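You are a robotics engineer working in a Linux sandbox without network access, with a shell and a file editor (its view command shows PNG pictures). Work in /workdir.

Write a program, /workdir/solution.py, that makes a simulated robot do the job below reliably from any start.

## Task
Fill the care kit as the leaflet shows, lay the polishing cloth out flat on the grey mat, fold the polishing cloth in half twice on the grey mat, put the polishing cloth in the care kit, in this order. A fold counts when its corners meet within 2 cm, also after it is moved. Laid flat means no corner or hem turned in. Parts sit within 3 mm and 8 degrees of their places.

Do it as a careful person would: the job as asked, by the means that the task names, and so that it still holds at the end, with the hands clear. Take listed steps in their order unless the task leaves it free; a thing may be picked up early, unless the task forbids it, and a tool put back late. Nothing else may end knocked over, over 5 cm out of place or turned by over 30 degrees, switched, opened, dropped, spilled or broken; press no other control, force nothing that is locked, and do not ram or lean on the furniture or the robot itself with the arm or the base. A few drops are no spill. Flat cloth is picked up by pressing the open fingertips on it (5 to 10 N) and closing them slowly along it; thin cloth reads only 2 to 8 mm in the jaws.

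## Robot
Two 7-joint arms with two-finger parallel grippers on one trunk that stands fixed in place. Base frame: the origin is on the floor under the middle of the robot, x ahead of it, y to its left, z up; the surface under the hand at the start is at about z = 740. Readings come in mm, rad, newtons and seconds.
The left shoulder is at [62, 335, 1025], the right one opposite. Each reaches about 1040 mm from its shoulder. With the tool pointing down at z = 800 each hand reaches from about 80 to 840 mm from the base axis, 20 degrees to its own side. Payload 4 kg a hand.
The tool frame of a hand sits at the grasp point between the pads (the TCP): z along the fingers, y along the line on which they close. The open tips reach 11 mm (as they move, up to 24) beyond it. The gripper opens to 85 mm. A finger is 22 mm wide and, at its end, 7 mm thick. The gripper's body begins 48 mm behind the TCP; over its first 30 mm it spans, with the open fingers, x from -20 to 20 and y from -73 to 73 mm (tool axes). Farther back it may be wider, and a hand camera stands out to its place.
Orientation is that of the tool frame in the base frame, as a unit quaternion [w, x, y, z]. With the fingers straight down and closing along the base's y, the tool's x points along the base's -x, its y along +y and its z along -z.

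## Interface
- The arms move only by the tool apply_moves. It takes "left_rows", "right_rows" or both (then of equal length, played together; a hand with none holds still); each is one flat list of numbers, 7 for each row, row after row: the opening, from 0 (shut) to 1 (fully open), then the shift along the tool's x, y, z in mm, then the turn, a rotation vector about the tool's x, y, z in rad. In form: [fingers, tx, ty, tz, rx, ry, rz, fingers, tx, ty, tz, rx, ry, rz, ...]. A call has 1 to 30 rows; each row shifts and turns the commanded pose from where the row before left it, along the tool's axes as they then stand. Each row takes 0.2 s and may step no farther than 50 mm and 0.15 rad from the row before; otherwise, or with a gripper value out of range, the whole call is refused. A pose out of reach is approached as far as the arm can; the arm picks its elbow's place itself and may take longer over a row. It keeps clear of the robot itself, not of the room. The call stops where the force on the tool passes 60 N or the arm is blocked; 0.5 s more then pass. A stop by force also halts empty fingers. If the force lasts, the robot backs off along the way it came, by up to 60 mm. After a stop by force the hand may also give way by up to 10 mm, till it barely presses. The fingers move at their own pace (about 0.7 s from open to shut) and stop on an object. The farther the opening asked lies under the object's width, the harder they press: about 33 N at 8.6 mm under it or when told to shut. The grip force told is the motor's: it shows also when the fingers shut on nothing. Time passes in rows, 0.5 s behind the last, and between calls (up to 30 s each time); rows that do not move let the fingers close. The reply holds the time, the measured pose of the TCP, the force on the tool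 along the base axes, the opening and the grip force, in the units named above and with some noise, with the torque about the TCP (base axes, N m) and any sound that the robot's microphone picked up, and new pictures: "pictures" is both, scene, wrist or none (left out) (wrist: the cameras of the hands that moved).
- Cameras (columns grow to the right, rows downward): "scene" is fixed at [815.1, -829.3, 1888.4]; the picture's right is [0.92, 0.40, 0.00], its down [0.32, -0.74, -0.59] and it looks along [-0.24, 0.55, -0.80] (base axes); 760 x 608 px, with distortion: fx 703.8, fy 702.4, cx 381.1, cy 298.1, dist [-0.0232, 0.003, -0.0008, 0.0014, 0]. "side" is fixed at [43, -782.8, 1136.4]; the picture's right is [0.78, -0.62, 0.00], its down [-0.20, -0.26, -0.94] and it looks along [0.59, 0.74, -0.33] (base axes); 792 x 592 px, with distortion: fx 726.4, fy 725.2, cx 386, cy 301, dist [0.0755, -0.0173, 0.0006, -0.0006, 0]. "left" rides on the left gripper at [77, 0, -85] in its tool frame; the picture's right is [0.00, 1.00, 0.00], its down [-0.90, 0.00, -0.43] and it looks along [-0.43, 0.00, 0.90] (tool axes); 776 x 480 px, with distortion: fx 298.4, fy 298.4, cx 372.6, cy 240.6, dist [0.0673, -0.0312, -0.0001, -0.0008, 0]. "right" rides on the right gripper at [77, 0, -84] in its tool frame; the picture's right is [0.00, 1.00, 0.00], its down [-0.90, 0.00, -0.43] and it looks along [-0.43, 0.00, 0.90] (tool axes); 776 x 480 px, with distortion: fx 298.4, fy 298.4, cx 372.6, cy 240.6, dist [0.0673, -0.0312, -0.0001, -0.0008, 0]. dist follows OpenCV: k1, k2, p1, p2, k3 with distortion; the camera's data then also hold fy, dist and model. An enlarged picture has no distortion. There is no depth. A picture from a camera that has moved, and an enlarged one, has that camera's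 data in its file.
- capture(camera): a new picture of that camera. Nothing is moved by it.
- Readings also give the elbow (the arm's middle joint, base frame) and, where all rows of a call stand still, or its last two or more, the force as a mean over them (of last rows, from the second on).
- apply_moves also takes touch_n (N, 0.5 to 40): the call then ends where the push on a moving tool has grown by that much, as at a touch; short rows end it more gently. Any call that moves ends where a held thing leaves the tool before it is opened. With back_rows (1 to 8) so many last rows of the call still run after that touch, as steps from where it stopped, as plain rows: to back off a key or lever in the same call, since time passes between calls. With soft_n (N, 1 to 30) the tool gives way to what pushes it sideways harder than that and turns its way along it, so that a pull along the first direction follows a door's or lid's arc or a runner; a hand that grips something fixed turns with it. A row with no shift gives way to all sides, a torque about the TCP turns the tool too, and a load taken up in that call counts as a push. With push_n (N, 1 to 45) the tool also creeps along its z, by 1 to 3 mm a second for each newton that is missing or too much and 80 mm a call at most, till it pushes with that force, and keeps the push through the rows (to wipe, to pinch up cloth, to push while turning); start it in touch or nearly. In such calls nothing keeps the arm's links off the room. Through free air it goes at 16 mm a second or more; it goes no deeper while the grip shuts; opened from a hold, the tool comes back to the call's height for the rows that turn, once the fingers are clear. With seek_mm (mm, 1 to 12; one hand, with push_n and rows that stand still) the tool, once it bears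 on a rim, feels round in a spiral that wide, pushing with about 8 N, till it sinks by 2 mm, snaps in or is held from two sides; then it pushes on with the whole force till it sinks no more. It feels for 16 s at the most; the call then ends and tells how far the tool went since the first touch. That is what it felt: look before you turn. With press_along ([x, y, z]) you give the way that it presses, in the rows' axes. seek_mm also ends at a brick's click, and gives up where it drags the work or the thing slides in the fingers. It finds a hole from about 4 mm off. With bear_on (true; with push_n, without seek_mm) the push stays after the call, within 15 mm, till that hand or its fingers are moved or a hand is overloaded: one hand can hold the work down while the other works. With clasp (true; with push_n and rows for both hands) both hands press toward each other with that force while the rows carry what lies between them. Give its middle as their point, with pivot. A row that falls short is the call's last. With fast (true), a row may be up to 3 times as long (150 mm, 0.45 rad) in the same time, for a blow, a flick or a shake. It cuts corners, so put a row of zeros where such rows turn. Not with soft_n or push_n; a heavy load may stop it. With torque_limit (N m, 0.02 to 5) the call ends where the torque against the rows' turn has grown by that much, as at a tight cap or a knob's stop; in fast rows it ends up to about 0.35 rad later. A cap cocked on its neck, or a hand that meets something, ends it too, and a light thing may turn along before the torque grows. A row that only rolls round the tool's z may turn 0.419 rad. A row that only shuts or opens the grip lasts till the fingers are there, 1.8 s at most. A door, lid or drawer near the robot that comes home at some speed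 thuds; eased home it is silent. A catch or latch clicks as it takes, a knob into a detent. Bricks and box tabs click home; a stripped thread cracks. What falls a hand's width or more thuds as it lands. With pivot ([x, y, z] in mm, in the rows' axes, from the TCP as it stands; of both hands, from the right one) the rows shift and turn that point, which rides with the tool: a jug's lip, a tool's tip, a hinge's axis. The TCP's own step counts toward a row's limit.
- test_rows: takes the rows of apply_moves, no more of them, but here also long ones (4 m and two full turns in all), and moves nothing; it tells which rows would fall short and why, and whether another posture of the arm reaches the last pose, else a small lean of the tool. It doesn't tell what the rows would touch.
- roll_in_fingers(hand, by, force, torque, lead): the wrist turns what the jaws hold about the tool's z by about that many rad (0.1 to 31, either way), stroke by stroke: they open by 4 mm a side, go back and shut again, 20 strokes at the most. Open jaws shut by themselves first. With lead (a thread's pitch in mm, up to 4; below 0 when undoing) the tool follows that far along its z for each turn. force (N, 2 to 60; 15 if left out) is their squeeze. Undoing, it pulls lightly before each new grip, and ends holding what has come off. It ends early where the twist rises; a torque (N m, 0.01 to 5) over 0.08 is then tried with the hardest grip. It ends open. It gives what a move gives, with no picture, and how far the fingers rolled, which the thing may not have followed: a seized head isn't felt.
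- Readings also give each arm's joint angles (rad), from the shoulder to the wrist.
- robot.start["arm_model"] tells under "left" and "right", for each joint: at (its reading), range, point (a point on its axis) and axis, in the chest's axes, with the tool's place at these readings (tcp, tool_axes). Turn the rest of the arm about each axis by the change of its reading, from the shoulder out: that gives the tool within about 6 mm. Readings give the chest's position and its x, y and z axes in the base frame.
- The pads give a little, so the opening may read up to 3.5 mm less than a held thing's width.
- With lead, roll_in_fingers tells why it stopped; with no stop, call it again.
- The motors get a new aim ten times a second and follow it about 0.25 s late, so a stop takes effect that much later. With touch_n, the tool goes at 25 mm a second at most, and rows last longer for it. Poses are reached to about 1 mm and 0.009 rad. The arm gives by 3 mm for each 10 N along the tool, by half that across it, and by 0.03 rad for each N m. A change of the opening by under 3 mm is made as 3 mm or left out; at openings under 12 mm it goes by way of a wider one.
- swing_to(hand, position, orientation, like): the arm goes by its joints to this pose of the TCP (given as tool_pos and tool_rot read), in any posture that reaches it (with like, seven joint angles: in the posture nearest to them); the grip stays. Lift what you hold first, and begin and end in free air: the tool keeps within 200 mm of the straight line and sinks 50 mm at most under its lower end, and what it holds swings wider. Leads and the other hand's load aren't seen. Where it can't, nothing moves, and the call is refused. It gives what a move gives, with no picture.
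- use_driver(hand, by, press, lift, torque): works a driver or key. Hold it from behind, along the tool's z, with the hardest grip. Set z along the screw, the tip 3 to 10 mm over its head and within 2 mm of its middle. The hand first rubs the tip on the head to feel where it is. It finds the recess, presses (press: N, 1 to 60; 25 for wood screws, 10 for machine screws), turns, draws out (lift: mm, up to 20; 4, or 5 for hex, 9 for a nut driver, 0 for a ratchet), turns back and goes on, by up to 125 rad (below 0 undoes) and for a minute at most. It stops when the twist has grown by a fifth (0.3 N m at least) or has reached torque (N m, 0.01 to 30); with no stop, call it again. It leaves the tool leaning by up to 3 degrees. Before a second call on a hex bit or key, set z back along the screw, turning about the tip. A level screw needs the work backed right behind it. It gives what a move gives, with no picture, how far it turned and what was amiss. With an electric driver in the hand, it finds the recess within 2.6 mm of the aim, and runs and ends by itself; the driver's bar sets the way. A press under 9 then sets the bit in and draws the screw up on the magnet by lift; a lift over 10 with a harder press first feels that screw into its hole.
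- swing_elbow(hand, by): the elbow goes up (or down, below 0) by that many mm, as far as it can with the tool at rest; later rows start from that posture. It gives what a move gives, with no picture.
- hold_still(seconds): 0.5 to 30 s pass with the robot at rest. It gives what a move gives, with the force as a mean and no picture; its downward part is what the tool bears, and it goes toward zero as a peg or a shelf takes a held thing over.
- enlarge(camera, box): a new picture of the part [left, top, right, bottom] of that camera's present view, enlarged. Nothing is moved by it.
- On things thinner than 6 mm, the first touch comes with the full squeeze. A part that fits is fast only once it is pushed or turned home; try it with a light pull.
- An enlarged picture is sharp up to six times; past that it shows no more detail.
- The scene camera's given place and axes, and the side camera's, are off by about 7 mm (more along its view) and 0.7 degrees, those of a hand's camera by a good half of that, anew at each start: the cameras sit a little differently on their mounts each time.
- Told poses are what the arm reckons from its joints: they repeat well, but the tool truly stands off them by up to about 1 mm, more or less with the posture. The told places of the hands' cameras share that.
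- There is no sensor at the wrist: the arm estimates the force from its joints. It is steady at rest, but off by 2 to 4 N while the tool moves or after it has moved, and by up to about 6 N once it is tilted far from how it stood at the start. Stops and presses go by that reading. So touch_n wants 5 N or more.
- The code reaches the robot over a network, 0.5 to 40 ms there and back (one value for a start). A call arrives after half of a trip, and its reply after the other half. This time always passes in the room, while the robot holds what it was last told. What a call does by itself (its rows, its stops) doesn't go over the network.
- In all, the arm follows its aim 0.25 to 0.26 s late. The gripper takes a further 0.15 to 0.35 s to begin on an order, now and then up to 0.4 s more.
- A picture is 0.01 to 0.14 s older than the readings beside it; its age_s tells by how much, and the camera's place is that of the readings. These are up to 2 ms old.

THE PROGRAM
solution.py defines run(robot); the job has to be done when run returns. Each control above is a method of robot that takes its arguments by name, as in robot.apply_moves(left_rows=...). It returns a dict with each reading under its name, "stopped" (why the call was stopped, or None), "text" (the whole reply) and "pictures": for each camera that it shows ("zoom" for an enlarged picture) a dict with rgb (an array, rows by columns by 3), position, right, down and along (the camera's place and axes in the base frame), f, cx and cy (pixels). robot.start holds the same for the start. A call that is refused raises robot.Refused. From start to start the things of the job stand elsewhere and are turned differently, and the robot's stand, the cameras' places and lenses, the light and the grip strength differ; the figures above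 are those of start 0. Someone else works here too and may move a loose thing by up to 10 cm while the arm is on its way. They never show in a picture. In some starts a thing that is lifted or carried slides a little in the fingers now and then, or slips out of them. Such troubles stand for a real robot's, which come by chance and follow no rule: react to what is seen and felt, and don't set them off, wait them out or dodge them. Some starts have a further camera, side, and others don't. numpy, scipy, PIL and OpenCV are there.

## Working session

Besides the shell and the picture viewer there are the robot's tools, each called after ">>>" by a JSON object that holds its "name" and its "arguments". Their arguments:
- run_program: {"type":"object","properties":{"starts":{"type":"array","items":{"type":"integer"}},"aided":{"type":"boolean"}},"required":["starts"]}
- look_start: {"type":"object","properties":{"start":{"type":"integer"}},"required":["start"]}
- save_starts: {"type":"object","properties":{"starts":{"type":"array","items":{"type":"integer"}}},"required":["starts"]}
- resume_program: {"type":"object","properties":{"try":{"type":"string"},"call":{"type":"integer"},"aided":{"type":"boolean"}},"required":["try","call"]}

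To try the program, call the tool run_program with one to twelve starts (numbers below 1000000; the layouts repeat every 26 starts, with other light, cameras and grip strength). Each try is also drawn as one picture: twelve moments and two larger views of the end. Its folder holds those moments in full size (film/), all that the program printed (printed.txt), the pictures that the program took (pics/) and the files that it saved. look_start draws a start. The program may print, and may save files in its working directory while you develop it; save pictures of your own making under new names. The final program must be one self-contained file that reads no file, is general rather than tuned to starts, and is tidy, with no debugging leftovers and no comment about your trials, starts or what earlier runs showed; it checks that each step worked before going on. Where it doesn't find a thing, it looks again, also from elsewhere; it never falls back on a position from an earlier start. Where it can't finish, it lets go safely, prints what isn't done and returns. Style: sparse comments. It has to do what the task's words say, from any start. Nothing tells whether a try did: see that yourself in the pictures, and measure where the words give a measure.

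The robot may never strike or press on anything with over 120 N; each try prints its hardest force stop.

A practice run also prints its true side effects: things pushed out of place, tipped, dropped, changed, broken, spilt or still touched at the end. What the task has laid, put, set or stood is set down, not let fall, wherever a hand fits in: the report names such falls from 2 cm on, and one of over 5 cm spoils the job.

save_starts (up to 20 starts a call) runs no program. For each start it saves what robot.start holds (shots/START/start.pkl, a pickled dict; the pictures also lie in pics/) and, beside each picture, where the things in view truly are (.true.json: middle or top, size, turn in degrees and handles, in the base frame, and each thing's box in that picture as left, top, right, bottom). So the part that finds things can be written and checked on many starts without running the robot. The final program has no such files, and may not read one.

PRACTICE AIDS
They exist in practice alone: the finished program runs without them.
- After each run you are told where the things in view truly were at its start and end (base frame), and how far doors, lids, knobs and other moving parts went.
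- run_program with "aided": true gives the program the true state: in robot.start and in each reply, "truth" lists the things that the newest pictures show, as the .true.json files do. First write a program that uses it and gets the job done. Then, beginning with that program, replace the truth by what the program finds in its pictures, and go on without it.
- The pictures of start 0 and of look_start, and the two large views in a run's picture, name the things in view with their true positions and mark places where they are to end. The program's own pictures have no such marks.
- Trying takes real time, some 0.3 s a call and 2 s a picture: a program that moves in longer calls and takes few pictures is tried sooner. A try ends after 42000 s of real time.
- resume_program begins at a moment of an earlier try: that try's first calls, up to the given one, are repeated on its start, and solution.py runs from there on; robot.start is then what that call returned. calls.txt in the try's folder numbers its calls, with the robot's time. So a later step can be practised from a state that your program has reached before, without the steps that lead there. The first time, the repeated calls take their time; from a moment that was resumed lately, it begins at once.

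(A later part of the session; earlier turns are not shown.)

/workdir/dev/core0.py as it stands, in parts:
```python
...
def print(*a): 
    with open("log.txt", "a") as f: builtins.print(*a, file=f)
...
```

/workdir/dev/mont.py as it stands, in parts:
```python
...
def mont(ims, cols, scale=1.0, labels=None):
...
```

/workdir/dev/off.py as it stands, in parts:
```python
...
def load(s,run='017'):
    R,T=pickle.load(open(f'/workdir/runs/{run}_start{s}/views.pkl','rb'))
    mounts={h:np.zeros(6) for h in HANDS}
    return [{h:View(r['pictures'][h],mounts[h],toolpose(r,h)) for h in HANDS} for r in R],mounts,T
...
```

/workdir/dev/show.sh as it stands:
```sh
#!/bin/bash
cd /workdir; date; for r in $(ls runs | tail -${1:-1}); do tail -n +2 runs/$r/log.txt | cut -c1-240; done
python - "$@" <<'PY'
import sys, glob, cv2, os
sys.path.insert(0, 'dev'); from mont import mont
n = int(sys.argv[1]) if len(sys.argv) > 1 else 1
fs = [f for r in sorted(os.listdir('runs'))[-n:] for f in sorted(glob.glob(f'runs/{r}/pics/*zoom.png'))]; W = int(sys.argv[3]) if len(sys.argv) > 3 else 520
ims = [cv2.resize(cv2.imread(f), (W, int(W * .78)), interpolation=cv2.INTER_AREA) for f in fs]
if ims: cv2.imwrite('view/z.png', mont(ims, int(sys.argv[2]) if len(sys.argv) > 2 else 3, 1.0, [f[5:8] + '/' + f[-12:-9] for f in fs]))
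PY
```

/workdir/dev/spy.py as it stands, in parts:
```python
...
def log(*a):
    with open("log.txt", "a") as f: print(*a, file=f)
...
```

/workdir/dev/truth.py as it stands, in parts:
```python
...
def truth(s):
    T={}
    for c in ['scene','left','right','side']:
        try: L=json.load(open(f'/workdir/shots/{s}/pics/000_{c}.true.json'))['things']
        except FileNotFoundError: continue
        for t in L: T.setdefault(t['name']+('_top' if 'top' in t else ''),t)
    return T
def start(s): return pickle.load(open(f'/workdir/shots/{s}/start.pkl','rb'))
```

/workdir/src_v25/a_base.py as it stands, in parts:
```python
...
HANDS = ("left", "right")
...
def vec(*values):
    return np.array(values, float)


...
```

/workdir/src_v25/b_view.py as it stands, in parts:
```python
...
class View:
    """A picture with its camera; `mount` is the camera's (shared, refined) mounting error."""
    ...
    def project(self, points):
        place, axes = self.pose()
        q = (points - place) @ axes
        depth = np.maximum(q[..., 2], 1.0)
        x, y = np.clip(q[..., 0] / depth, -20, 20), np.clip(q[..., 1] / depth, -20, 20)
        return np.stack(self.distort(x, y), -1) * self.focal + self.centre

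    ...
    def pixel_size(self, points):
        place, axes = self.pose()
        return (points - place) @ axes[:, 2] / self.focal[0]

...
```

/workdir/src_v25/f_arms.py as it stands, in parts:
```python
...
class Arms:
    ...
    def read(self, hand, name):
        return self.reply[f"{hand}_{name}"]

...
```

>>> {"name": "resume_program", "arguments": {"try": "024_start157", "call": 27, "aided": true}}

```text
start 157: the program ran to its end; ended at 134 s after 11 calls; force stops 0; side effects: none; picture: runs/042_start157/film.png
truly, at the start (base frame, mm): link tube middle [663.0, 289.0, 769.0], turned 45.0 degrees; cleaner bottle middle [741.0, 306.0, 776.0], turned 0.0 degrees; polish tin middle [769.0, 427.0, 754.0], turned 79.0 degrees; black loupe middle [667.0, 229.0, 757.0], turned 131.0 degrees; polishing cloth middle [710.0, -27.0, 748.0], its own corners [[600.0, 24.0, 741.0], [531.0, -37.0, 748.0], [783.0, -134.0, 741.0], [853.0, 94.0, 741.0]], 44% lying open; grey mat top [715.0, -10.0, 740.0], turned -90.0 degrees; care kit top [657.0, -332.0, 745.0], turned -90.0 degrees
truly, at the end (base frame, mm): link tube middle [663.0, 289.0, 769.0], turned 45.0 degrees; cleaner bottle middle [741.0, 306.0, 776.0], turned 0.0 degrees; polish tin middle [769.0, 427.0, 754.0], turned 79.0 degrees; black loupe middle [667.0, 229.0, 757.0], turned 131.0 degrees; polishing cloth middle [606.0, 24.0, 744.0], its own corners [[679.0, -45.0, 749.0], [678.0, -43.0, 747.0], [682.0, -47.0, 745.0], [679.0, -49.0, 741.0]], 27% lying open; grey mat top [715.0, -10.0, 740.0], turned -90.0 degrees; care kit top [657.0, -332.0, 745.0], turned -90.0 degrees; care kit middle [695.0, -332.0, 753.0], turned -90.0 degrees
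```

```bash
cd /workdir; dev/show.sh 3 3 520
```

```text
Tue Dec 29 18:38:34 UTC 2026
/workdir/runs/040_start157 0
{'sweep': 58}
  [1] see A=0.488 L=[300, 149, 298, 144] tips=[85, 100, 96, 95] T [[563, -110], [563, -107], [844, -2], [842, -5]] open=0.51 top=752 max=301
[1] t=108.4 fold_twice
   pinch 58.0 l=2.9/26 r=3.5/26
    beneath 0.00 l=2.4/26 r=3.2/26 [[620, -91, 788], [619, -89, 790], [842, -2, 744], [840, -5, 741]]
    tail [680. -52.  -1.] l=2.4/26 r=3.2/26 [[530, -57, 853], [529, -54, 855], [682, -47, 744], [679, -49, 741]]
    open l=56.3/0 r=56.0/0 [[651, -46, 761], [657, -42, 764], [683, -47, 745], [680, -49, 741]]
   swing l True 8.6s [ 1.2  0.7  1.2  1.5  2.5 -1.  -3.1] [ 0.   0.6 -0.7  1.5  0.7  1.  -1. ]
  [10] see A=0.253 L=[151, 150, 141, 143] tips=[112, 114, 109, 101] T [[670, -45], [686, -42], [683, -48], [680, -49]] open=0.26 top=765 max=16
[[670, -45, 765], [686, -42, 747], [683, -48, 745], [680, -49, 741]]
/workdir/runs/041_start157 1
{'stop': -20}
  [1] see A=0.488 L=[300, 149, 298, 144] tips=[85, 99, 96, 95] T [[563, -110], [563, -107], [844, -2], [842, -5]] open=0.51 top=752 max=301
[1] t=108.4 fold_twice
   pinch 58.0 l=4.0/2 r=3.5/26
    beneath 0.00 l=2.4/26 r=3.2/26 [[621, -91, 789], [620, -88, 790], [842, -3, 744], [840, -5, 741]]
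    tail [679. -51.  -1.] l=2.4/26 r=3.2/26 [[529, -56, 853], [529, -53, 855], [681, -46, 744], [678, -47, 741]]
    open l=56.3/0 r=56.0/0 [[622, -45, 755], [624, -42, 756], [681, -48, 744], [677, -49, 741]]
  [9] see A=0.269 L=[159, 149, 153, 143] tips=[113, 97, 98, 110] T [[672, -44], [667, -42], [685, -48], [678, -49]] open=0.27 top=756 max=19
[[672, -44, 753], [667, -42, 745], [685, -48, 745], [678, -49, 741]]
/workdir/runs/042_start157 2
{'iron': -1.5, 'stop': -3}
  [1] see A=0.488 L=[300, 149, 298, 144] tips=[85, 100, 96, 95] T [[563, -110], [563, -107], [844, -2], [842, -5]] open=0.51 top=752 max=301
[1] t=108.4 fold_twice
   pinch 58.0 l=4.5/3 r=3.2/26
    beneath 0.00 l=4.0/3 r=3.2/26 [[621, -90, 788], [619, -88, 790], [842, -1, 744], [840, -4, 741]]
    tail [680. -51.  -1.] l=2.9/26 r=3.2/26 [[530, -56, 853], [529, -53, 855], [681, -47, 744], [678, -49, 741]]
    open l=56.3/0 r=56.0/0 [[644, -45, 760], [652, -42, 764], [682, -47, 745], [678, -49, 741]]
  [9] see A=0.257 L=[154, 151, 145, 144] tips=[110, 98, 95, 107] T [[679, -45], [678, -43], [682, -47], [679, -49]] open=0.27 top=755 max=6
[[679, -45, 749], [678, -43, 747], [682, -47, 745], [679, -49, 741]]
```

View /workdir/view/z.png

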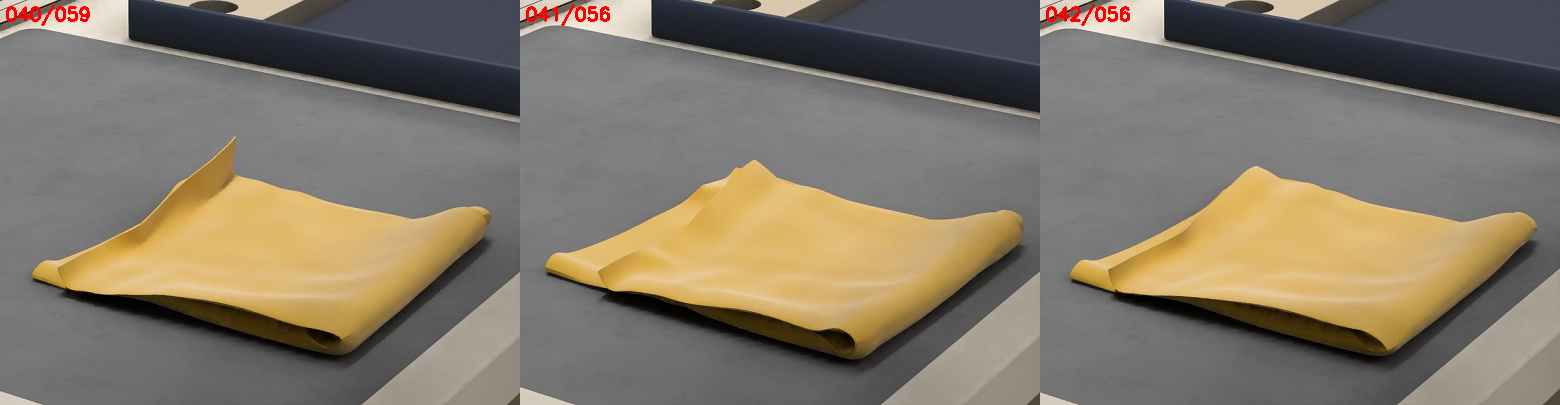

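```bash
cd /workdir; ls runs/018_start2/ runs/018_start2/pics | head -120 | tr '\n' ' '; cat runs/018_start2/log.txt | cut -c1-220 | head -60; cat dev/z3.py | head -40; cat dev/mont.py; cat dev/truth.py
```

```text
runs/018_start2/: calls.txt film film.png log.txt pics printed.txt r000.pkl r002.pkl r003.pkl r004.pkl r006.pkl r007.pkl r010.pkl r012.pkl r015.pkl r016.pkl r017.pkl r020.pkl r024.pkl r025.pkl r026.pkl r029.pkl r031.pkl r035.pkl r036.pkl r037.pkl r040.pkl r044.pkl r045.pkl r046.pkl r049.pkl r051.pkl r054.pkl r055.pkl r056.pkl r059.pkl r063.pkl r064.pkl r065.pkl r068.pkl r070.pkl r073.pkl solution.py  runs/018_start2/pics: 000_left.json 000_left.png 000_right.json 000_right.png 000_scene.json 000_scene.png 000_side.json 000_side.png 003_left.json 003_left.png 003_right.json 003_right.png 004_left.json 004_left.png 004_right.json 004_right.png 006_left.json 006_left.png 006_right.json 006_right.png 009_right.json 009_right.png 010_right.json 010_right.png 014_right.json 014_right.png 017_right.json 017_right.png 021_right.json 021_right.png 022_left.json 022_left.png 024_left.json 024_left.png 028_left.json 028_left.png 033_left.json 033_left.png 034_right.json 034_right.png 036_right.json 036_right.png 040_right.json 040_right.png 043_right.json 043_right.png 049_right.json 049_right.png 050_left.json 050_left.png 051_left.json 051_left.png 055_left.json 055_left.png 060_left.json 060_left.png 062_right.json 062_right.png 063_right.json 063_right.png 067_right.json 067_right.png 069_right.json 069_right.png 073_right.json 073_right.png 074_left.json 074_left.png 076_left.json 076_left.png 079_left.json 079_left.png 084_left.json 084_left.png cal Frame(x=np.float64(664.8150434062114), y=np.float64(-10.590927523509539), yaw=np.float64(0.07317516188298688)) Frame(x=np.float64(756.7618816431032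), y=np.float64(-331.38115203920853), yaw=np.float64(0.12128298843803
[6] t=21.5 lookA | r p=[470.3, 184.5, 874.6] F=[0.3, 0.8, 0.7] w=85.2 gf=0.0
[8] t=24.4 down | r p=[517.1, 243.4, 790.6] F=[1.2, -0.6, 2.6] w=44.5 gf=0.0
[9] t=26.3 shut | r p=[517.1, 243.4, 790.7] F=[1.0, -0.7, 2.8] w=27.6 gf=20.6
   cleaner bottle [523. 251. 740.] [523.0, 251.0, 776.0]
  held {'name': 'cleaner bottle', 'centre': [686.0, -251.0, 847.0], 'size': [28.0, 28.0, 72.0], 'yaw': -163.0, 'tilt': 0, 'foot_top_z': [811.0, 883.0]} [ 680.4 -257.4  860.6]
[12] t=34.3 over | r p=[751.2, -257.6, 814.1] F=[0.4, 1.1, 1.2] w=27.6 gf=20.8
  over [ 756.6 -249.9  760. ] [757.0, -251.0, 800.0] 0
    <13> the right tool went since the first touch: [-0.8, 0.0, -0.9]
[13] t=52.4 seek | r p=[750.8, -256.9, 794.6] F=[3.7, -3.7, 8.4] w=27.6 gf=20.6
  depth [ 0.4  0.4 -1. ]
  IN [ 756.6 -249.9  760. ] {'name': 'cleaner bottle', 'centre': [758.0, -251.0, 781.0], 'size': [28.0, 28.0, 72.0], 'yaw': -164.0, 'tilt': 0, 'foot_top_z': [745.0, 817.0]}
left plan 18.5 33.37748426185376
[16] t=58.5 lookA | l p=[582.0, 286.4, 874.9] F=[-0.7, 2.1, 3.0] w=85.2 gf=0.0
[18] t=61.1 down | l p=[653.7, 265.4, 781.5] F=[-0.6, 1.3, 1.9] w=60.5 gf=0.0
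[19] t=63.6 shut | l p=[653.7, 265.4, 781.7] F=[-0.8, 1.1, 2.3] w=43.9 gf=19.6
   polish tin [660. 263. 740.] [660.0, 264.0, 755.0]
    <22> stopped in row 2 (left hand): the force on the tool changed by as much as was asked; the commanded pose now lies on the row's line, as far along as the tool got
[22] t=68.8 set | l p=[527.8, 159.9, 781.7] F=[-0.3, 2.2, 1.6] w=43.9 gf=19.8
  relay [534.6 159.2 740. ] {'name': 'polish tin', 'centre': [534.0, 160.0, 754.0], 'size': [44.0, 44.0, 29.0], 'yaw': 89.0, 'tilt': 0, 'foot_top_z': [740.0, 769.0]}
[25] t=76.3 lookA | r p=[464.1, 96.2, 872.0] F=[0.7, -0.8, 2.8] w=85.2 gf=0.0
[27] t=79.0 down | r p=[513.1, 151.3, 776.3] F=[-0.8, 0.5, 1.5] w=60.5 gf=0.1
[28] t=81.3 shut | r p=[513.7, 151.5, 777.0] F=[-0.2, 0.3, 1.3] w=42.4 gf=19.2
   polish tin [534. 160. 740.] [529.0, 168.0, 755.0]
  held {'name': 'polish tin', 'centre': [693.0, -294.0, 823.0], 'size': [44.0, 44.0, 29.0], 'yaw': 93.0, 'tilt': 0, 'foot_top_z': [808.0, 837.0]} [ 681.  -312.7  850.1]
[31] t=89.3 over | r p=[748.5, -309.0, 796.8] F=[1.6, -0.6, 0.1] w=42.4 gf=19.4
  over [ 756.7 -305.7  760. ] [762.0, -292.0, 774.0] 0
    <32> the right tool went since the first touch: [1.6, -4.6, -10.4] stopped in row 8 (right hand): the held thing left the tool; the commanded pose is now the measured one
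    <33> the right tool went since the first touch: [4.2, 5.3, -5.1] stopped in row 1 (right hand): it sank and bears again, or is held from two sides; the commanded pose is now the measured one
[33] t=113.8 seek | r p=[755.7, -307.3, 778.9] F=[0.4, -0.4, 2.4] w=36.8 gf=0.2
  depth [ 4.7  5.2 -6.2]
  IN [ 756.7 -305.7  760. ] {'name': 'polish tin', 'centre': [771.0, -284.0, 773.0], 'size': [44.0, 44.0, 29.0], 'yaw': 90.0, 'tilt': 0, 'foot_top_z': [759.0, 788.0]}
left plan 19.0 96.23243275663876
[36] t=119.6 lookA | l p=[660.4, 318.9, 874.5] F=[-1.0, 2.0, 0.8] w=85.2 gf=0.1
[38] t=122.2 down | l p=[734.4, 316.3, 781.2] F=[-1.0, 2.6, 0.2] w=48.0 gf=0.1
[39] t=124.2 shut | l p=[735.0, 316.3, 781.6] F=[0.0, 2.6, 1.2] w=27.2 gf=17.5
   black loupe [743. 316. 740.] [743.0, 317.0, 757.0]
[42] t=129.6 set | l p=[527.4, 158.7, 781.5] F=[-3.1, 1.7, 3.3] w=27.2 gf=17.1
  relay [534.6 159.2 740. ] {'name': 'black loupe', 'centre': [535.0, 159.0, 757.0], 'size': [32.0, 32.0, 34.0], 'yaw': -95.0, 'tilt': 0, 'foot_top_z': [740.0, 774.0]}
[45] t=137.5 lookA | r p=[478.4, 98.9, 874.5] F=[0.6, -0.2, 0.4] w=85.2 gf=0.1
[47] t=140.4 down | r p=[530.5, 152.4, 780.9] F=[1.0, -0.5, 0.6] w=48.0 gf=0.0
[48] t=142.5 shut | r p=[530.5, 152.5, 780.9] F=[1.0, -0.4, 0.5] w=27.2 gf=17.7
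   black loupe [535. 159. 740.] [536.0, 158.0, 757.0]
  held {'name': 'black loupe', 'centre': [685.0, -367.0, 827.0], 'size': [32.0, 32.0, 34.0], 'yaw': -90.0, 'tilt': 0, 'foot_top_z': [810.0, 844.0]} [ 680.8 -372.8  851.3]
[51] t=150.7 over | r p=[750.1, -373.2, 803.1] F=[0.7, 0.0, 0.5] w=27.2 gf=17.8
  over [ 756.8 -365.4  760. ] [756.0, -367.0, 779.0] 0
    <52> the right tool went since the first touch: [0.2, 0.1, -13.3] stopped in row 8 (right hand): it sank and bears again, or is held from two sides; the commanded pose is now the measured one
[52] t=153.6 seek | r p=[750.2, -372.9, 786.0] F=[1.0, 0.8, 1.4] w=27.2 gf=17.7
  depth [-0.6 -0.2 -0.3]
  IN [ 756.8 -365.4  760. ] {'name': 'black loupe', 'centre': [756.0, -367.0, 762.0], 'size': [32.0, 32.0, 34.0], 'yaw': -90.0, 'tilt': 0, 'foot_top_z': [745.0, 779.0]}
left plan 19.0 99
[55] t=159.5 lookA | l p=[521.2, 341.7, 873.8] F=[-2.2, 1.4, 2.2] w=85.2 gf=0.1
[57] t=162.2 down | l p=[596.2, 342.4, 790.3] F=[0.7, 1.6, -0.7] w=34.1 gf=0.0
[58] t=164.4 shut | l p=[596.2, 342.5, 790.9] F=[0.1, 1.0, 0.8] w=17.6 gf=19.0
   link tube [605. 343. 740.] [605.0, 343.0, 770.0]
[61] t=168.4 set | l p=[525.9, 159.4, 790.1] F=[0.6, -0.3, 5.1] w=17.6 gf=19.5
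  relay [534.6 159.2 740. ] {'name': 'link tube', 'centre': [535.0, 160.0, 769.0], 'size': [18.0, 18.0, 58.0], 'yaw': -122.0, 'tilt': 0, 'foot_top_z': [740.0, 798.0]}
[64] t=175.8 lookA | r p=[475.1, 98.9, 874.8] F=[2.1, -1.4, 0.6] w=85.2 gf=0.1
[66] t=178.5 down | r p=[527.6, 152.8, 791.0] F=[-0.1, -0.9, 1.4] w=34.1 gf=0.1
[67] t=180.9 shut | r p=[527.6, 152.8, 791.1] F=[0.0, -1.0, 1.3] w=17.6 gf=19.6
def layers(C):
    far, near = (C[2] + C[3]) / 2, (C[0] + C[1]) / 2; az = bearing(far - near); left = heading(az + 90); middle = (far + near) / 2
    return middle, az, left, ((C[0] + C[3]) / 2 - middle) @ left, ((C[1] + C[2]) / 2 - middle) @ left
def abreast(azimuth, tilt, lean=22):
    return {h: turn(heading(azimuth - 90), tilt) @ aim(azimuth - 90 * SIDE[h], lean if h == "right" else 48 - lean) for h in HANDS}
def trials(arms, mat, k):
    T = [(14, 3.2, 22, 6), (14, 7, 22, 6), (5, 3.2, 22, 6), (5, 7, 22, 6), (14, 3.2, 6, 6), (14, 7, 6, 6), (30, 7, 22, 6), (14, 3.2, 22, 3), (14, 1.8, 22, 6), (1, 3.2, 22, 6)]
    for i in range(10):
        inset, press, lean, step = T[(i * 3 + k * 2) % 10]; C = corners(); middle, az, left, lo, hi = layers(C); way = heading(az); middle = middle + way * ((i * 7) % 20 - 10)
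        points = {"right": middle + left * (lo + inset) + UP, "left": middle + left * 140 + UP}; axes = abreast(az, 0, lean); W = 54
        if inset == 30: points["left"] = points["left"] + left * 6
        def at(z, w): return {h: touching(p + UP * z, axes[h], w) for h, p in points.items()}
        if i == 0: arms.go(at(70, W))
        arms.go(at(22, W), at(8, W), at(0, W), at(-press, W), at(-press, W), *[at(-press, w) for w in np.linspace(W, 16, int((W - 16) / step) + 1)[1:]])
        D = (corners() - C) @ way * vec(1, 1, -1, -1); F = [arms.read(h, "contact_force")[2] for h in HANDS]
        arms.go(*[at(-press, w) for w in np.linspace(16, W, 7)[1:]], at(-press, W), at(-press, W), at(6, W), at(22, W))
        log('TRIAL', (inset, press, lean, step), 'upper edge %.0f' % (hi - lo), 'upper', D[1:3], 'lag', D[[1, 2]] - D[[0, 3]], F, 'left over', (corners() - C) @ way * vec(1, 1, -1, -1))
def fold_twice(arms, mat, C, width, inset, press, lean, most):
    middle, az, left, lo, hi = layers(C)
    points = {"right": middle + left * (lo + inset) + UP, "left": middle + left * 137 + UP}; half = norm(points["left"] - points["right"]) / 2
    log('upper edge', hi - lo, 'half', half)
    axes = abreast(az, 0, lean)
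    gather(arms, points, axes, width, {h: touching(points[h] + UP * 70, axes[h], width) for h in HANDS}, press=press)
    length = 150 - width / 2; end = vec(np.clip(575, mat.x - 60, mat.x - 20), np.clip(0, mat.y - 90, mat.y + 90), CLOTH)
    arms.go({h: arms.moved(h, UP * length) for h in HANDS}, step=30, holding=HANDS)
    tilt = lay_square(arms, end, 0, half, length, 48, most, 22)
    return end - heading(0) * (width / 2 - 2), half, tilt
def plough(arms, kit, apex, half, tilt, pin):
    W = pin + 14
    def low(z, w):
        t = min(14, math.degrees(math.asin(min(1, 3.0 / max(w, 1)))))
        return pair(apex + vec(pin - w / 2, 0, z), 0, half, t, w)
    arms.go(pair(apex + UP * 110, 0, half + 25, 0, W), low(35, W), low(14, W))
    arms.go(*(low(z, W) for z in (5, 0, -3, -3)), *(low(-3, w) for w in np.linspace(W, 14, int((W - 14) / 6) + 1)[1:]), low(-1.5, 0), low(-1.5, 0)); say(arms, 'plough', *HANDS)
    snap(arms, apex + vec(30, 0, 10), 110)
    L = 150 - pin
    arms.go({h: arms.moved(h, vec(40, 0, L + 42)) for h in HANDS}, step=30, holding=HANDS)
    lay_square(arms, kit.at(-190, 0, KIT_FLOOR + 1), kit.yaw, half, L, 25, 28, 45)
def run(robot):
    robot = Spy(robot); arms = Arms(robot); M = TRUTH['grey mat_top']['top']; mat, kit = Frame(M[0], M[1], 0), Frame(M[0] + 92, M[1] - 322, 0); mode = MODES[startno()]; log(mode)
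import sys, cv2, numpy as np
def mont(ims, cols, scale=1.0, labels=None):
    out=[]
    h=max(i.shape[0] for i in ims); w=max(i.shape[1] for i in ims)
    for k,i in enumerate(ims):
        c=np.zeros((h,w,3),np.uint8); c[:i.shape[0],:i.shape[1]]=i if i.ndim==3 else i[...,None]
        c=cv2.resize(c,None,fx=scale,fy=scale,interpolation=cv2.INTER_AREA if scale<1 else cv2.INTER_CUBIC)
        if labels: cv2.putText(c,str(labels[k]),(5,20),0,0.6,(0,0,255),2)
        out.append(c)
    while len(out)%cols: out.append(np.zeros_like(out[0]))
    return np.vstack([np.hstack(out[i:i+cols]) for i in range(0,len(out),cols)])
if __name__=='__main__':
    o=sys.argv[1]; cols=int(sys.argv[2]); sc=float(sys.argv[3]); fs=sys.argv[4:]
    cv2.imwrite(o,mont([cv2.imread(f) for f in fs],cols,sc,[f.replace('pics/','').replace('.png','')[-22:] for f in fs]))
import json,pickle,numpy as np
def truth(s):
    T={}
    for c in ['scene','left','right','side']:
        try: L=json.load(open(f'/workdir/shots/{s}/pics/000_{c}.true.json'))['things']
        except FileNotFoundError: continue
        for t in L: T.setdefault(t['name']+('_top' if 'top' in t else ''),t)
    return T
def start(s): return pickle.load(open(f'/workdir/shots/{s}/start.pkl','rb'))
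```

```bash
cd /workdir; python - <<'E'
import json,glob
for s in range(26):
    T={}
    for f in glob.glob(f'shots/{s}/pics/*.true.json'):
        for t in json.load(open(f))['things']: T[t['name']+('_top' if 'top' in t else '')]=t
    m=T['grey mat_top']['top']
    print(s,m[:2],*[(n[-4:],int(T[n]['centre'][0]-m[0]),int(T[n]['centre'][1]-m[1])) if n in T else None for n in('cleaner bottle','polish tin','black loupe','link tube')], T['care kit leaflet']['centre'][:2],T['care kit leaflet']['yaw'], [k for k in T if k not in ('cleaner bottle','polish tin','black loupe','link tube','grey mat_top','care kit','care kit_top','care kit leaflet','polishing cloth')])
E
```

```text
0 [615.0, -60.0] ('ttle', 56, 266) (' tin', -26, 319) ('oupe', 151, 349) ('tube', -10, 418) [884.0, -69.0] -89.0 []Traceback (most recent call last):
  File "<stdin>", line 7, in <module>
KeyError: 'care kit leaflet'
```

```bash
cd /workdir; python - <<'E'
import sys; sys.path.insert(0,'dev')
from truth import *
for s in range(26):
    T=truth(s)
    m=T['grey mat_top']['top']
    print(s,m[:2],*[(n[-4:],int(T[n]['centre'][0]-m[0]),int(T[n]['centre'][1]-m[1])) if n in T else None for n in('cleaner bottle','polish tin','black loupe','link tube')], T.get('care kit leaflet',{}).get('centre'), [k for k in T if k not in ('cleaner bottle','polish tin','black loupe','link tube','grey mat_top','care kit','care kit_top','care kit leaflet','polishing cloth')], 'cloth y', int(min(c[1] for c in T['polishing cloth']['corners'])-m[1]), int(max(c[1] for c in T['polishing cloth']['corners'])-m[1]))
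E
python dev/mont.py view/m.png 3 0.66 runs/018_start2/pics/{003_left,004_left,006_left,009_right,010_right,014_right,017_right,021_right,024_left,050_left,051_left,063_right}.png
```

```text
0 [615.0, -60.0] ('ttle', 56, 266) (' tin', -26, 319) ('oupe', 151, 349) ('tube', -10, 418) [884.0, -69.0, 873.0] [] cloth y -111 144
1 [715.0, -10.0] ('ttle', 26, 316) (' tin', 54, 437) ('oupe', -48, 239) ('tube', -52, 299) None [] cloth y -79 104
2 [665.0, -10.0] ('ttle', -142, 261) (' tin', -5, 273) ('oupe', 78, 326) ('tube', -60, 353) None [] cloth y -99 216
3 [715.0, -10.0] ('ttle', 6, 251) (' tin', -44, 316) ('oupe', -108, 379) ('tube', 56, 280) None [] cloth y -68 179
4 [615.0, 40.0] ('ttle', -73, 218) (' tin', 103, 260) ('oupe', -6, 238) ('tube', -61, 358) [915.0, -130.0, 873.0] [] cloth y -59 144
5 [615.0, 40.0] ('ttle', -188, 212) (' tin', 48, 222) ('oupe', 5, 373) ('tube', -131, 284) None [] cloth y -109 158
6 [615.0, -10.0] ('ttle', 87, 409) (' tin', -59, 265) ('oupe', -157, 297) ('tube', 157, 361) [911.0, -109.0, 873.0] [] cloth y -116 208
7 [565.0, -60.0] ('ttle', -165, 238) (' tin', -24, 397) ('oupe', -8, 278) ('tube', 153, 263) None [] cloth y -89 148
8 [665.0, 40.0] ('ttle', -142, 267) (' tin', 12, 336) ('oupe', 38, 248) ('tube', -120, 392) None [] cloth y -99 158
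9 [615.0, -60.0] ('ttle', 120, 361) (' tin', 268, 233) ('oupe', -119, 259) ('tube', 82, 291) None [] cloth y -12 144
10 [615.0, -60.0] ('ttle', -5, 290) (' tin', 271, 256) ('oupe', 99, 442) ('tube', 91, 239) [909.0, -153.0, 873.0] [] cloth y -90 128
11 [665.0, 40.0] ('ttle', -115, 304) (' tin', -91, 225) ('oupe', 45, 215) ('tube', 15, 265) None [] cloth y -135 184
12 [665.0, -10.0] ('ttle', -174, 251) (' tin', -122, 417) ('oupe', 22, 327) ('tube', 119, 386) None [] cloth y -114 200
13 [615.0, -60.0] ('ttle', -55, 467) (' tin', 72, 312) ('oupe', -1, 458) ('tube', -95, 362) [895.0, -210.0, 873.0] [] cloth y -146 172
14 [565.0, 90.0] ('ttle', 52, 290) (' tin', -121, 405) ('oupe', 56, 213) ('tube', -177, 253) None [] cloth y -97 182
15 [565.0, -10.0] ('ttle', 52, 254) (' tin', 187, 328) ('oupe', -72, 296) ('tube', 57, 305) None [] cloth y -74 186
16 [565.0, -10.0] ('ttle', 140, 423) (' tin', -61, 261) ('oupe', 8, 356) ('tube', 43, 272) [845.0, -88.0, 873.0] [] cloth y -105 129
17 [615.0, -10.0] ('ttle', -34, 399) (' tin', 115, 392) ('oupe', -39, 218) ('tube', 71, 232) None [] cloth y -64 193
18 [615.0, 40.0] ('ttle', -169, 224) (' tin', 17, 276) ('oupe', -70, 362) ('tube', 92, 413) [951.0, -50.0, 873.0] [] cloth y -55 148
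19 [665.0, 90.0] ('ttle', -186, 390) (' tin', 38, 318) ('oupe', -167, 216) ('tube', 14, 397) None [] cloth y -39 225
20 [665.0, -10.0] ('ttle', -144, 403) (' tin', 48, 380) ('oupe', -29, 365) ('tube', -113, 456) None [] cloth y 7 237
21 [615.0, -10.0] ('ttle', -59, 245) (' tin', 152, 272) ('oupe', 248, 230) ('tube', 13, 387) [886.0, -103.0, 873.0] [] cloth y -25 187
22 [665.0, -10.0] ('ttle', -180, 227) (' tin', 114, 371) ('oupe', -35, 289) ('tube', -120, 230) None [] cloth y -49 174
23 [615.0, -60.0] ('ttle', -87, 270) (' tin', -12, 258) ('oupe', -66, 349) ('tube', 124, 226) None [] cloth y -84 175
24 [615.0, -60.0] ('ttle', -182, 355) (' tin', -27, 444) ('oupe', 108, 391) ('tube', -111, 279) [880.0, -6.0, 873.0] [] cloth y -147 150
25 [665.0, 40.0] ('ttle', 45, 225) (' tin', 129, 237) ('oupe', -99, 227) ('tube', -79, 279) None [] cloth y -55 173
```

View /workdir/view/m.png

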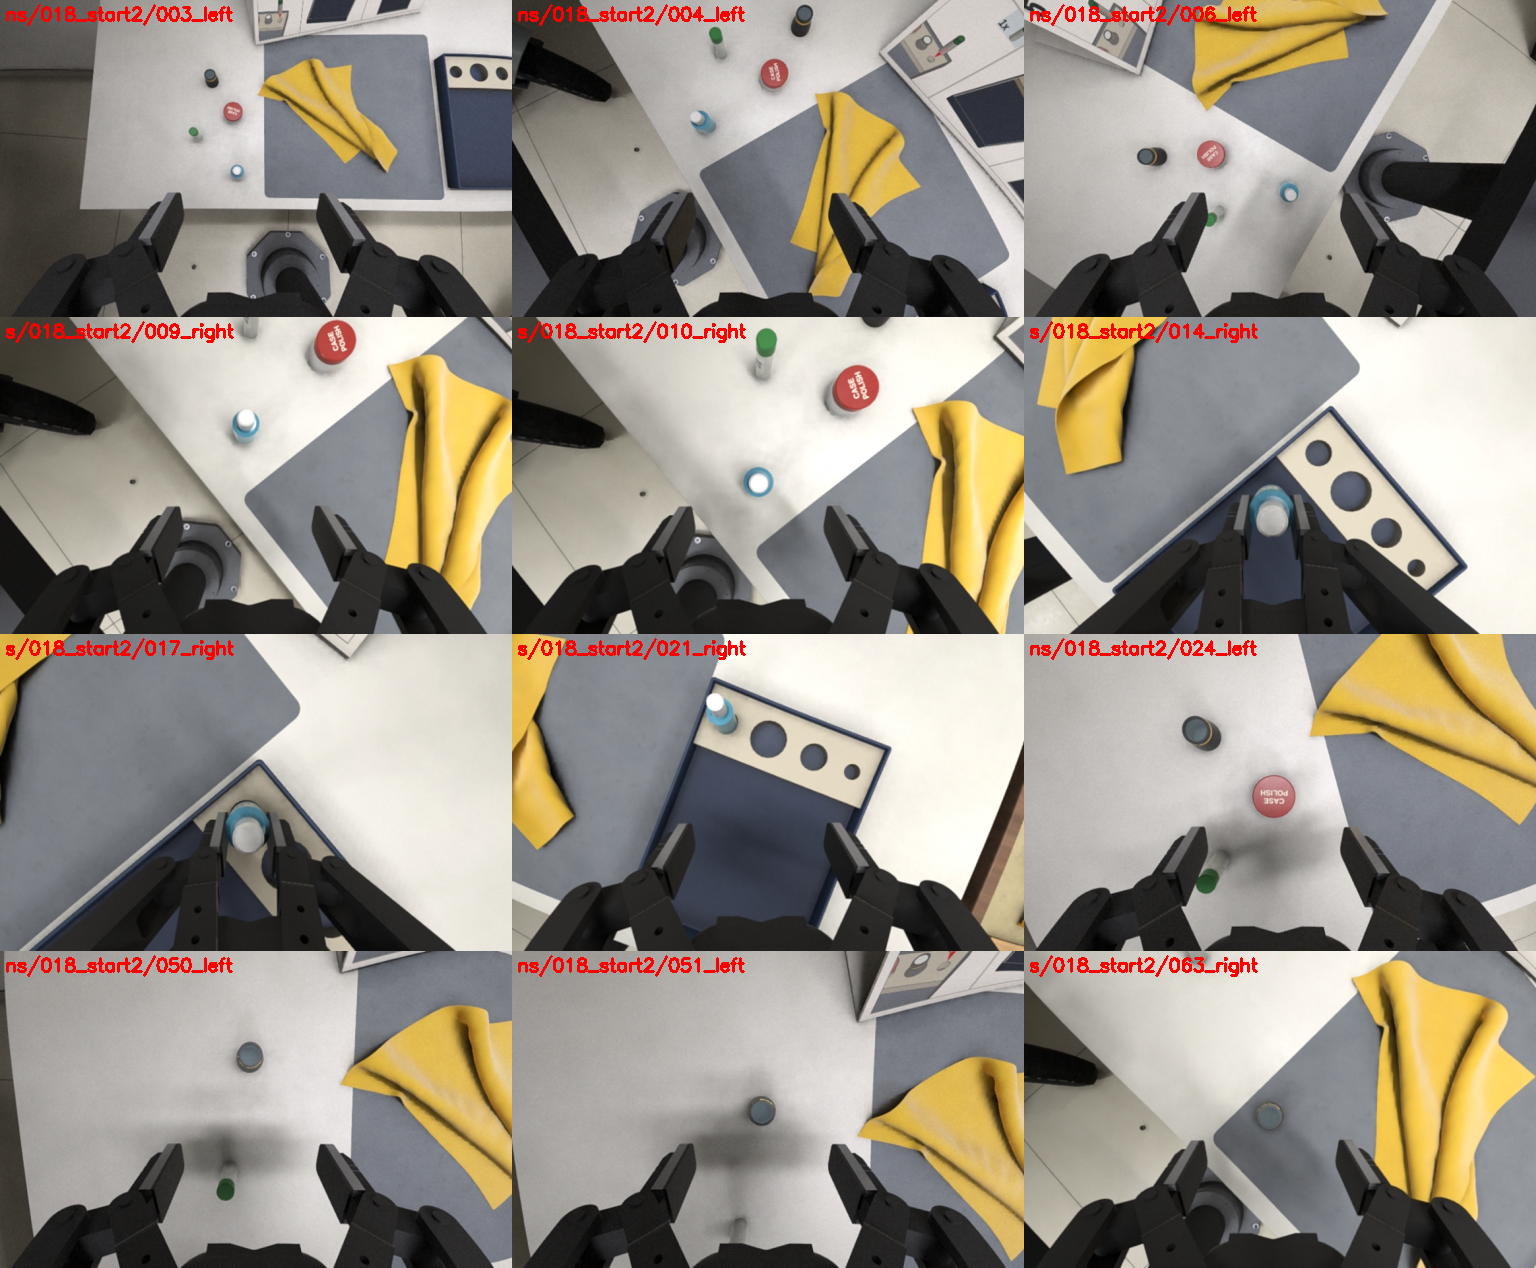

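```bash
cd /workdir; ls view | head -50 | tr '\n' ' '; python - <<'E'
import sys,pickle,glob,json,cv2,numpy as np
sys.path.insert(0,'dev'); from mont import mont
exec(open('src/a_base.py').read()); exec(open('src/b_view.py').read())
from truth import *
# rectify the leaflet from side cameras that see it
ims=[]
for s in range(40):
    st=start(s)
    if 'side' in st['pictures']:
        ims.append((s,st['pictures']['side']['position']))
print(ims[:12])
E
python dev/mont.py view/m.png 2 1.0 shots/{0,3,5,7}/pics/000_side.png 2>&1 | tail -1
```

```text
a.png b.png c.png m.png z.png [(0, array([  43. , -782.8, 1136.4])), (1, array([  212.7, -1202.6,  1388.9])), (2, array([ 226. ,  713.5, 1144.8])), (3, array([ 410.7, -857.2, 1159.7])), (4, array([ 322.2, -820.5, 1089.4])), (5, array([ 202. ,  791.4, 1283. ])), (6, array([ 173.8, -750.2, 1281.9])), (7, array([  63.6,  683.9, 1201.8])), (8, array([  82.2,  816.5, 1096.5])), (9, array([ 362.7,  737.9, 1128.8])), (10, array([ -43.8, -672.3, 1072. ])), (11, array([ 104.5,  630.7, 1190.9]))]
```

```bash
cd /workdir; python - <<'E'
import sys,cv2
sys.path.insert(0,'dev'); from mont import mont
ims=[]
for s in (0,2,7,8,10,11):
    ims.append(cv2.imread(f'shots/{s}/pics/000_side.png'))
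cv2.imwrite('view/m.png',mont(ims,3,0.7))
E
ls pics | head; ls runs/00*/pics/*zoom.png | head -20
```

```text
runs/003_start0/pics/001_zoom.png
runs/003_start0/pics/007_zoom.png
runs/004_start0/pics/013_zoom.png
runs/004_start0/pics/015_zoom.png
runs/004_start0/pics/021_zoom.png
runs/004_start0/pics/023_zoom.png
runs/004_start0/pics/025_zoom.png
runs/004_start0/pics/027_zoom.png
runs/004_start0/pics/029_zoom.png
runs/005_start0/pics/014_zoom.png
runs/005_start0/pics/016_zoom.png
runs/005_start0/pics/018_zoom.png
runs/006_start0/pics/008_zoom.png
runs/006_start0/pics/011_zoom.png
runs/006_start0/pics/013_zoom.png
runs/006_start1/pics/009_zoom.png
runs/006_start1/pics/012_zoom.png
runs/006_start1/pics/014_zoom.png
runs/006_start19/pics/008_zoom.png
runs/006_start19/pics/011_zoom.png
```

View /workdir/view/m.png

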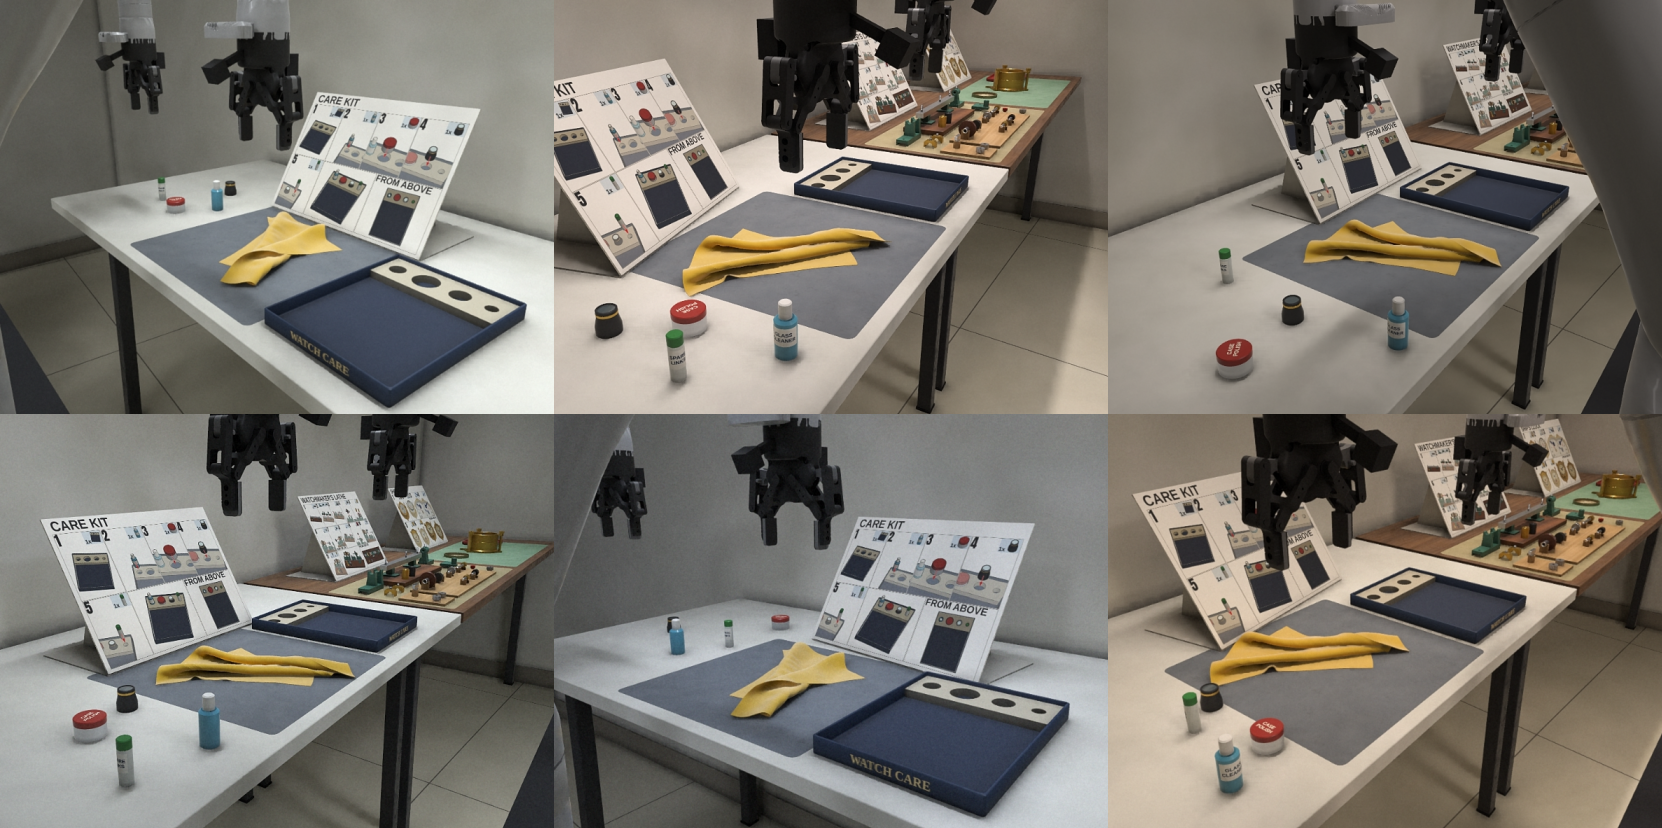

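```bash
cd /workdir; python - <<'E'
import sys,cv2,glob
sys.path.insert(0,'dev'); from mont import mont
fs=sorted(glob.glob('runs/00[0-3]*/pics/*.png')); print(fs)
E
python dev/mont.py view/m.png 2 1.0 runs/003_start0/pics/001_zoom.png runs/003_start0/pics/007_zoom.png
```

```text
['runs/003_start0/pics/000_left.png', 'runs/003_start0/pics/000_right.png', 'runs/003_start0/pics/000_scene.png', 'runs/003_start0/pics/000_side.png', 'runs/003_start0/pics/001_zoom.png', 'runs/003_start0/pics/002_right.png', 'runs/003_start0/pics/004_right.png', 'runs/003_start0/pics/007_zoom.png', 'runs/003_start0/pics/008_scene.png']
```

View /workdir/view/m.png

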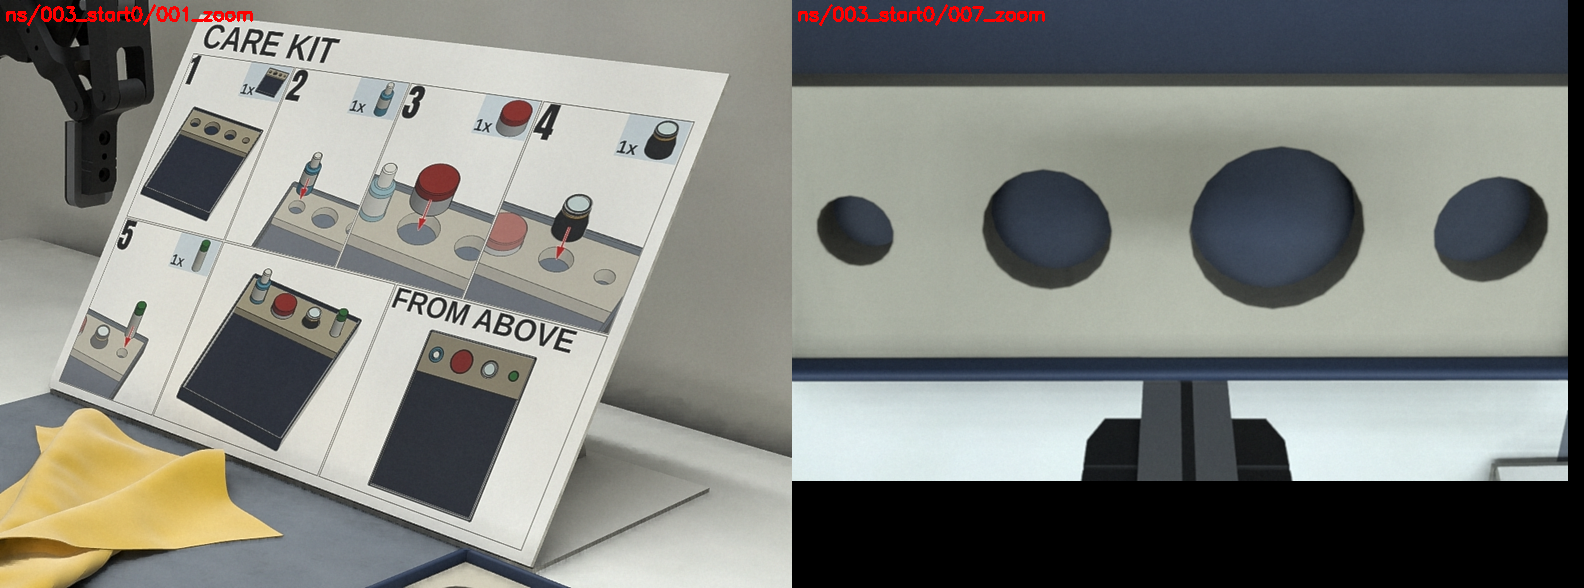

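```bash
cd /workdir; grep -n -i -B4 -A6 "left the tool\|TROUBLE\|lost" runs/018_start{3,5,6}/log.txt | cut -c1-260 | head -60; for s in 3 5 6; do tail -3 runs/018_start$s/printed.txt | cut -c1-200; done; grep -l "left the tool" runs/*/log.txt | tr '\n' ' '
```

```text
runs/018_start5/log.txt-50-[55] t=161.0 lookA | r p=[439.8, 250.4, 866.9] F=[-1.4, 2.4, -1.7] w=85.1 gf=0.0
runs/018_start5/log.txt-51-[57] t=163.6 down | r p=[481.1, 313.0, 782.0] F=[-1.2, 0.8, -1.1] w=34.3 gf=0.0
runs/018_start5/log.txt-52-[58] t=165.7 shut | r p=[481.2, 313.0, 782.2] F=[-1.3, 0.9, -1.1] w=18.0 gf=22.3
runs/018_start5/log.txt-53-   link tube [484. 324. 740.] [488.0, 322.0, 769.0]
runs/018_start5/log.txt:54:    <59> stopped in row 10 (right hand): the held thing left the tool; the commanded pose is now the measured one
runs/018_start5/log.txt:55:TROUBLE Slipped('the right hand lost its hold')
runs/018_start5/log.txt:56:[59] t=168.2 trouble | l p=[464.0, 440.3, 969.8] F=[-2.6, -0.9, -0.3] w=85.1 gf=0.0 | r p=[519.9, 132.6, 828.1] F=[0.0, 2.1, -0.4] w=10.8 gf=0.0
runs/018_start5/log.txt-57-{'link tube': {'name': 'link tube', 'centre': [548.0, 220.0, 749.0], 'size': [18.0, 18.0, 58.0], 'yaw': -61.0, 'tilt': 90, 'foot_top_z': [738.0, 760.0]}, 'cleaner bottle': {'name': 'cleaner bottle', 'centre': [715.0, -195.0, 781.0], 
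runs/008_start0/log.txt runs/008_start12/log.txt runs/013_start59/log.txt runs/014_start59/log.txt runs/015_start1/log.txt runs/018_start2/log.txt runs/018_start5/log.txt runs/019_start22/log.txt runs/019_start4/log.txt runs/020_start104/log.txt runs/024_start175/log.txt runs/027_start157/log.txt 
```

```bash
cd /workdir; cat > dev/pv.py <<'E'
import sys,pickle,glob,json,cv2,os,numpy as np
sys.path.insert(0,'/workdir/dev'); from mont import mont
for f in sorted(glob.glob('/workdir/src/[a-e]_*.py')): exec(open(f).read())
def views_of(run):
    """yields (call, hand, View, truth, reply) for the wrist pictures of a run made with the Spy"""
    txt=open(run+'/log.txt').read(); m=re.search(r"(\{'left.*?\})",txt)
    M=eval(m[1],{'array':np.array}) if m else {h:np.zeros(6) for h in HANDS}
    pics={}
    for j in glob.glob(run+'/pics/*.json'):
        if j.endswith(('left.json','right.json')):
            d=json.load(open(j)); pics[j]=np.array(d['position'],float)
    used=set()
    for p in sorted(glob.glob(run+'/r*.pkl')):
        r,T=pickle.load(open(p,'rb'))
        for h,pic in r['pictures'].items():
            if h not in HANDS: continue
            c=[j for j in sorted(pics) if j.endswith(h+'.json') and j not in used and np.abs(pics[j]-pic['position']).max()<0.2]
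            if not c: continue
            used.add(c[0]); pic=dict(pic,rgb=cv2.imread(c[0][:-4]+'png')[...,::-1])
            w,x,y,z=r[h+'_tool_rot']
            v=View(pic,np.array(M[h],float),(vec(*r[h+'_tool_pos']),Rotation.from_quat([x,y,z,w]).as_matrix(),min(85,r[h+'_grip_width']))); v.file=c[0][:-4]+'png'
            yield int(p[-7:-4]),h,v,T,r
E
python - <<'E'
import sys; sys.path.insert(0,'/workdir/dev')
from pv import *
rows={n:[] for n in ('cleaner bottle','polish tin','black loupe','link tube')}
for s in (2,3,5,6):
    for n,h,v,T,r in views_of(f'runs/018_start{s}'):
        for name in rows:
            if name not in T: continue
            c=np.array(T[name]['centre'],float); uv=v.project(c); k=50/v.pixel_size(c)
            if 45<k<120 and k<uv[0]<776-k and k<uv[1]<400-k:
                im=cv2.getRectSubPix(v.rgb.astype(np.uint8),(int(2*k),int(2*k)),tuple(uv))
                rows[name].append(cv2.resize(im[...,::-1],(160,160),interpolation=cv2.INTER_CUBIC))
ims=[]
for n,l in rows.items():
    print(n,len(l)); idx=np.linspace(0,len(l)-1,20).astype(int); ims+=[l[i] for i in idx]
cv2.imwrite('view/m.png',mont(ims,10))
E
```

```text
cleaner bottle 46
polish tin 62
black loupe 59
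link tube 50
```

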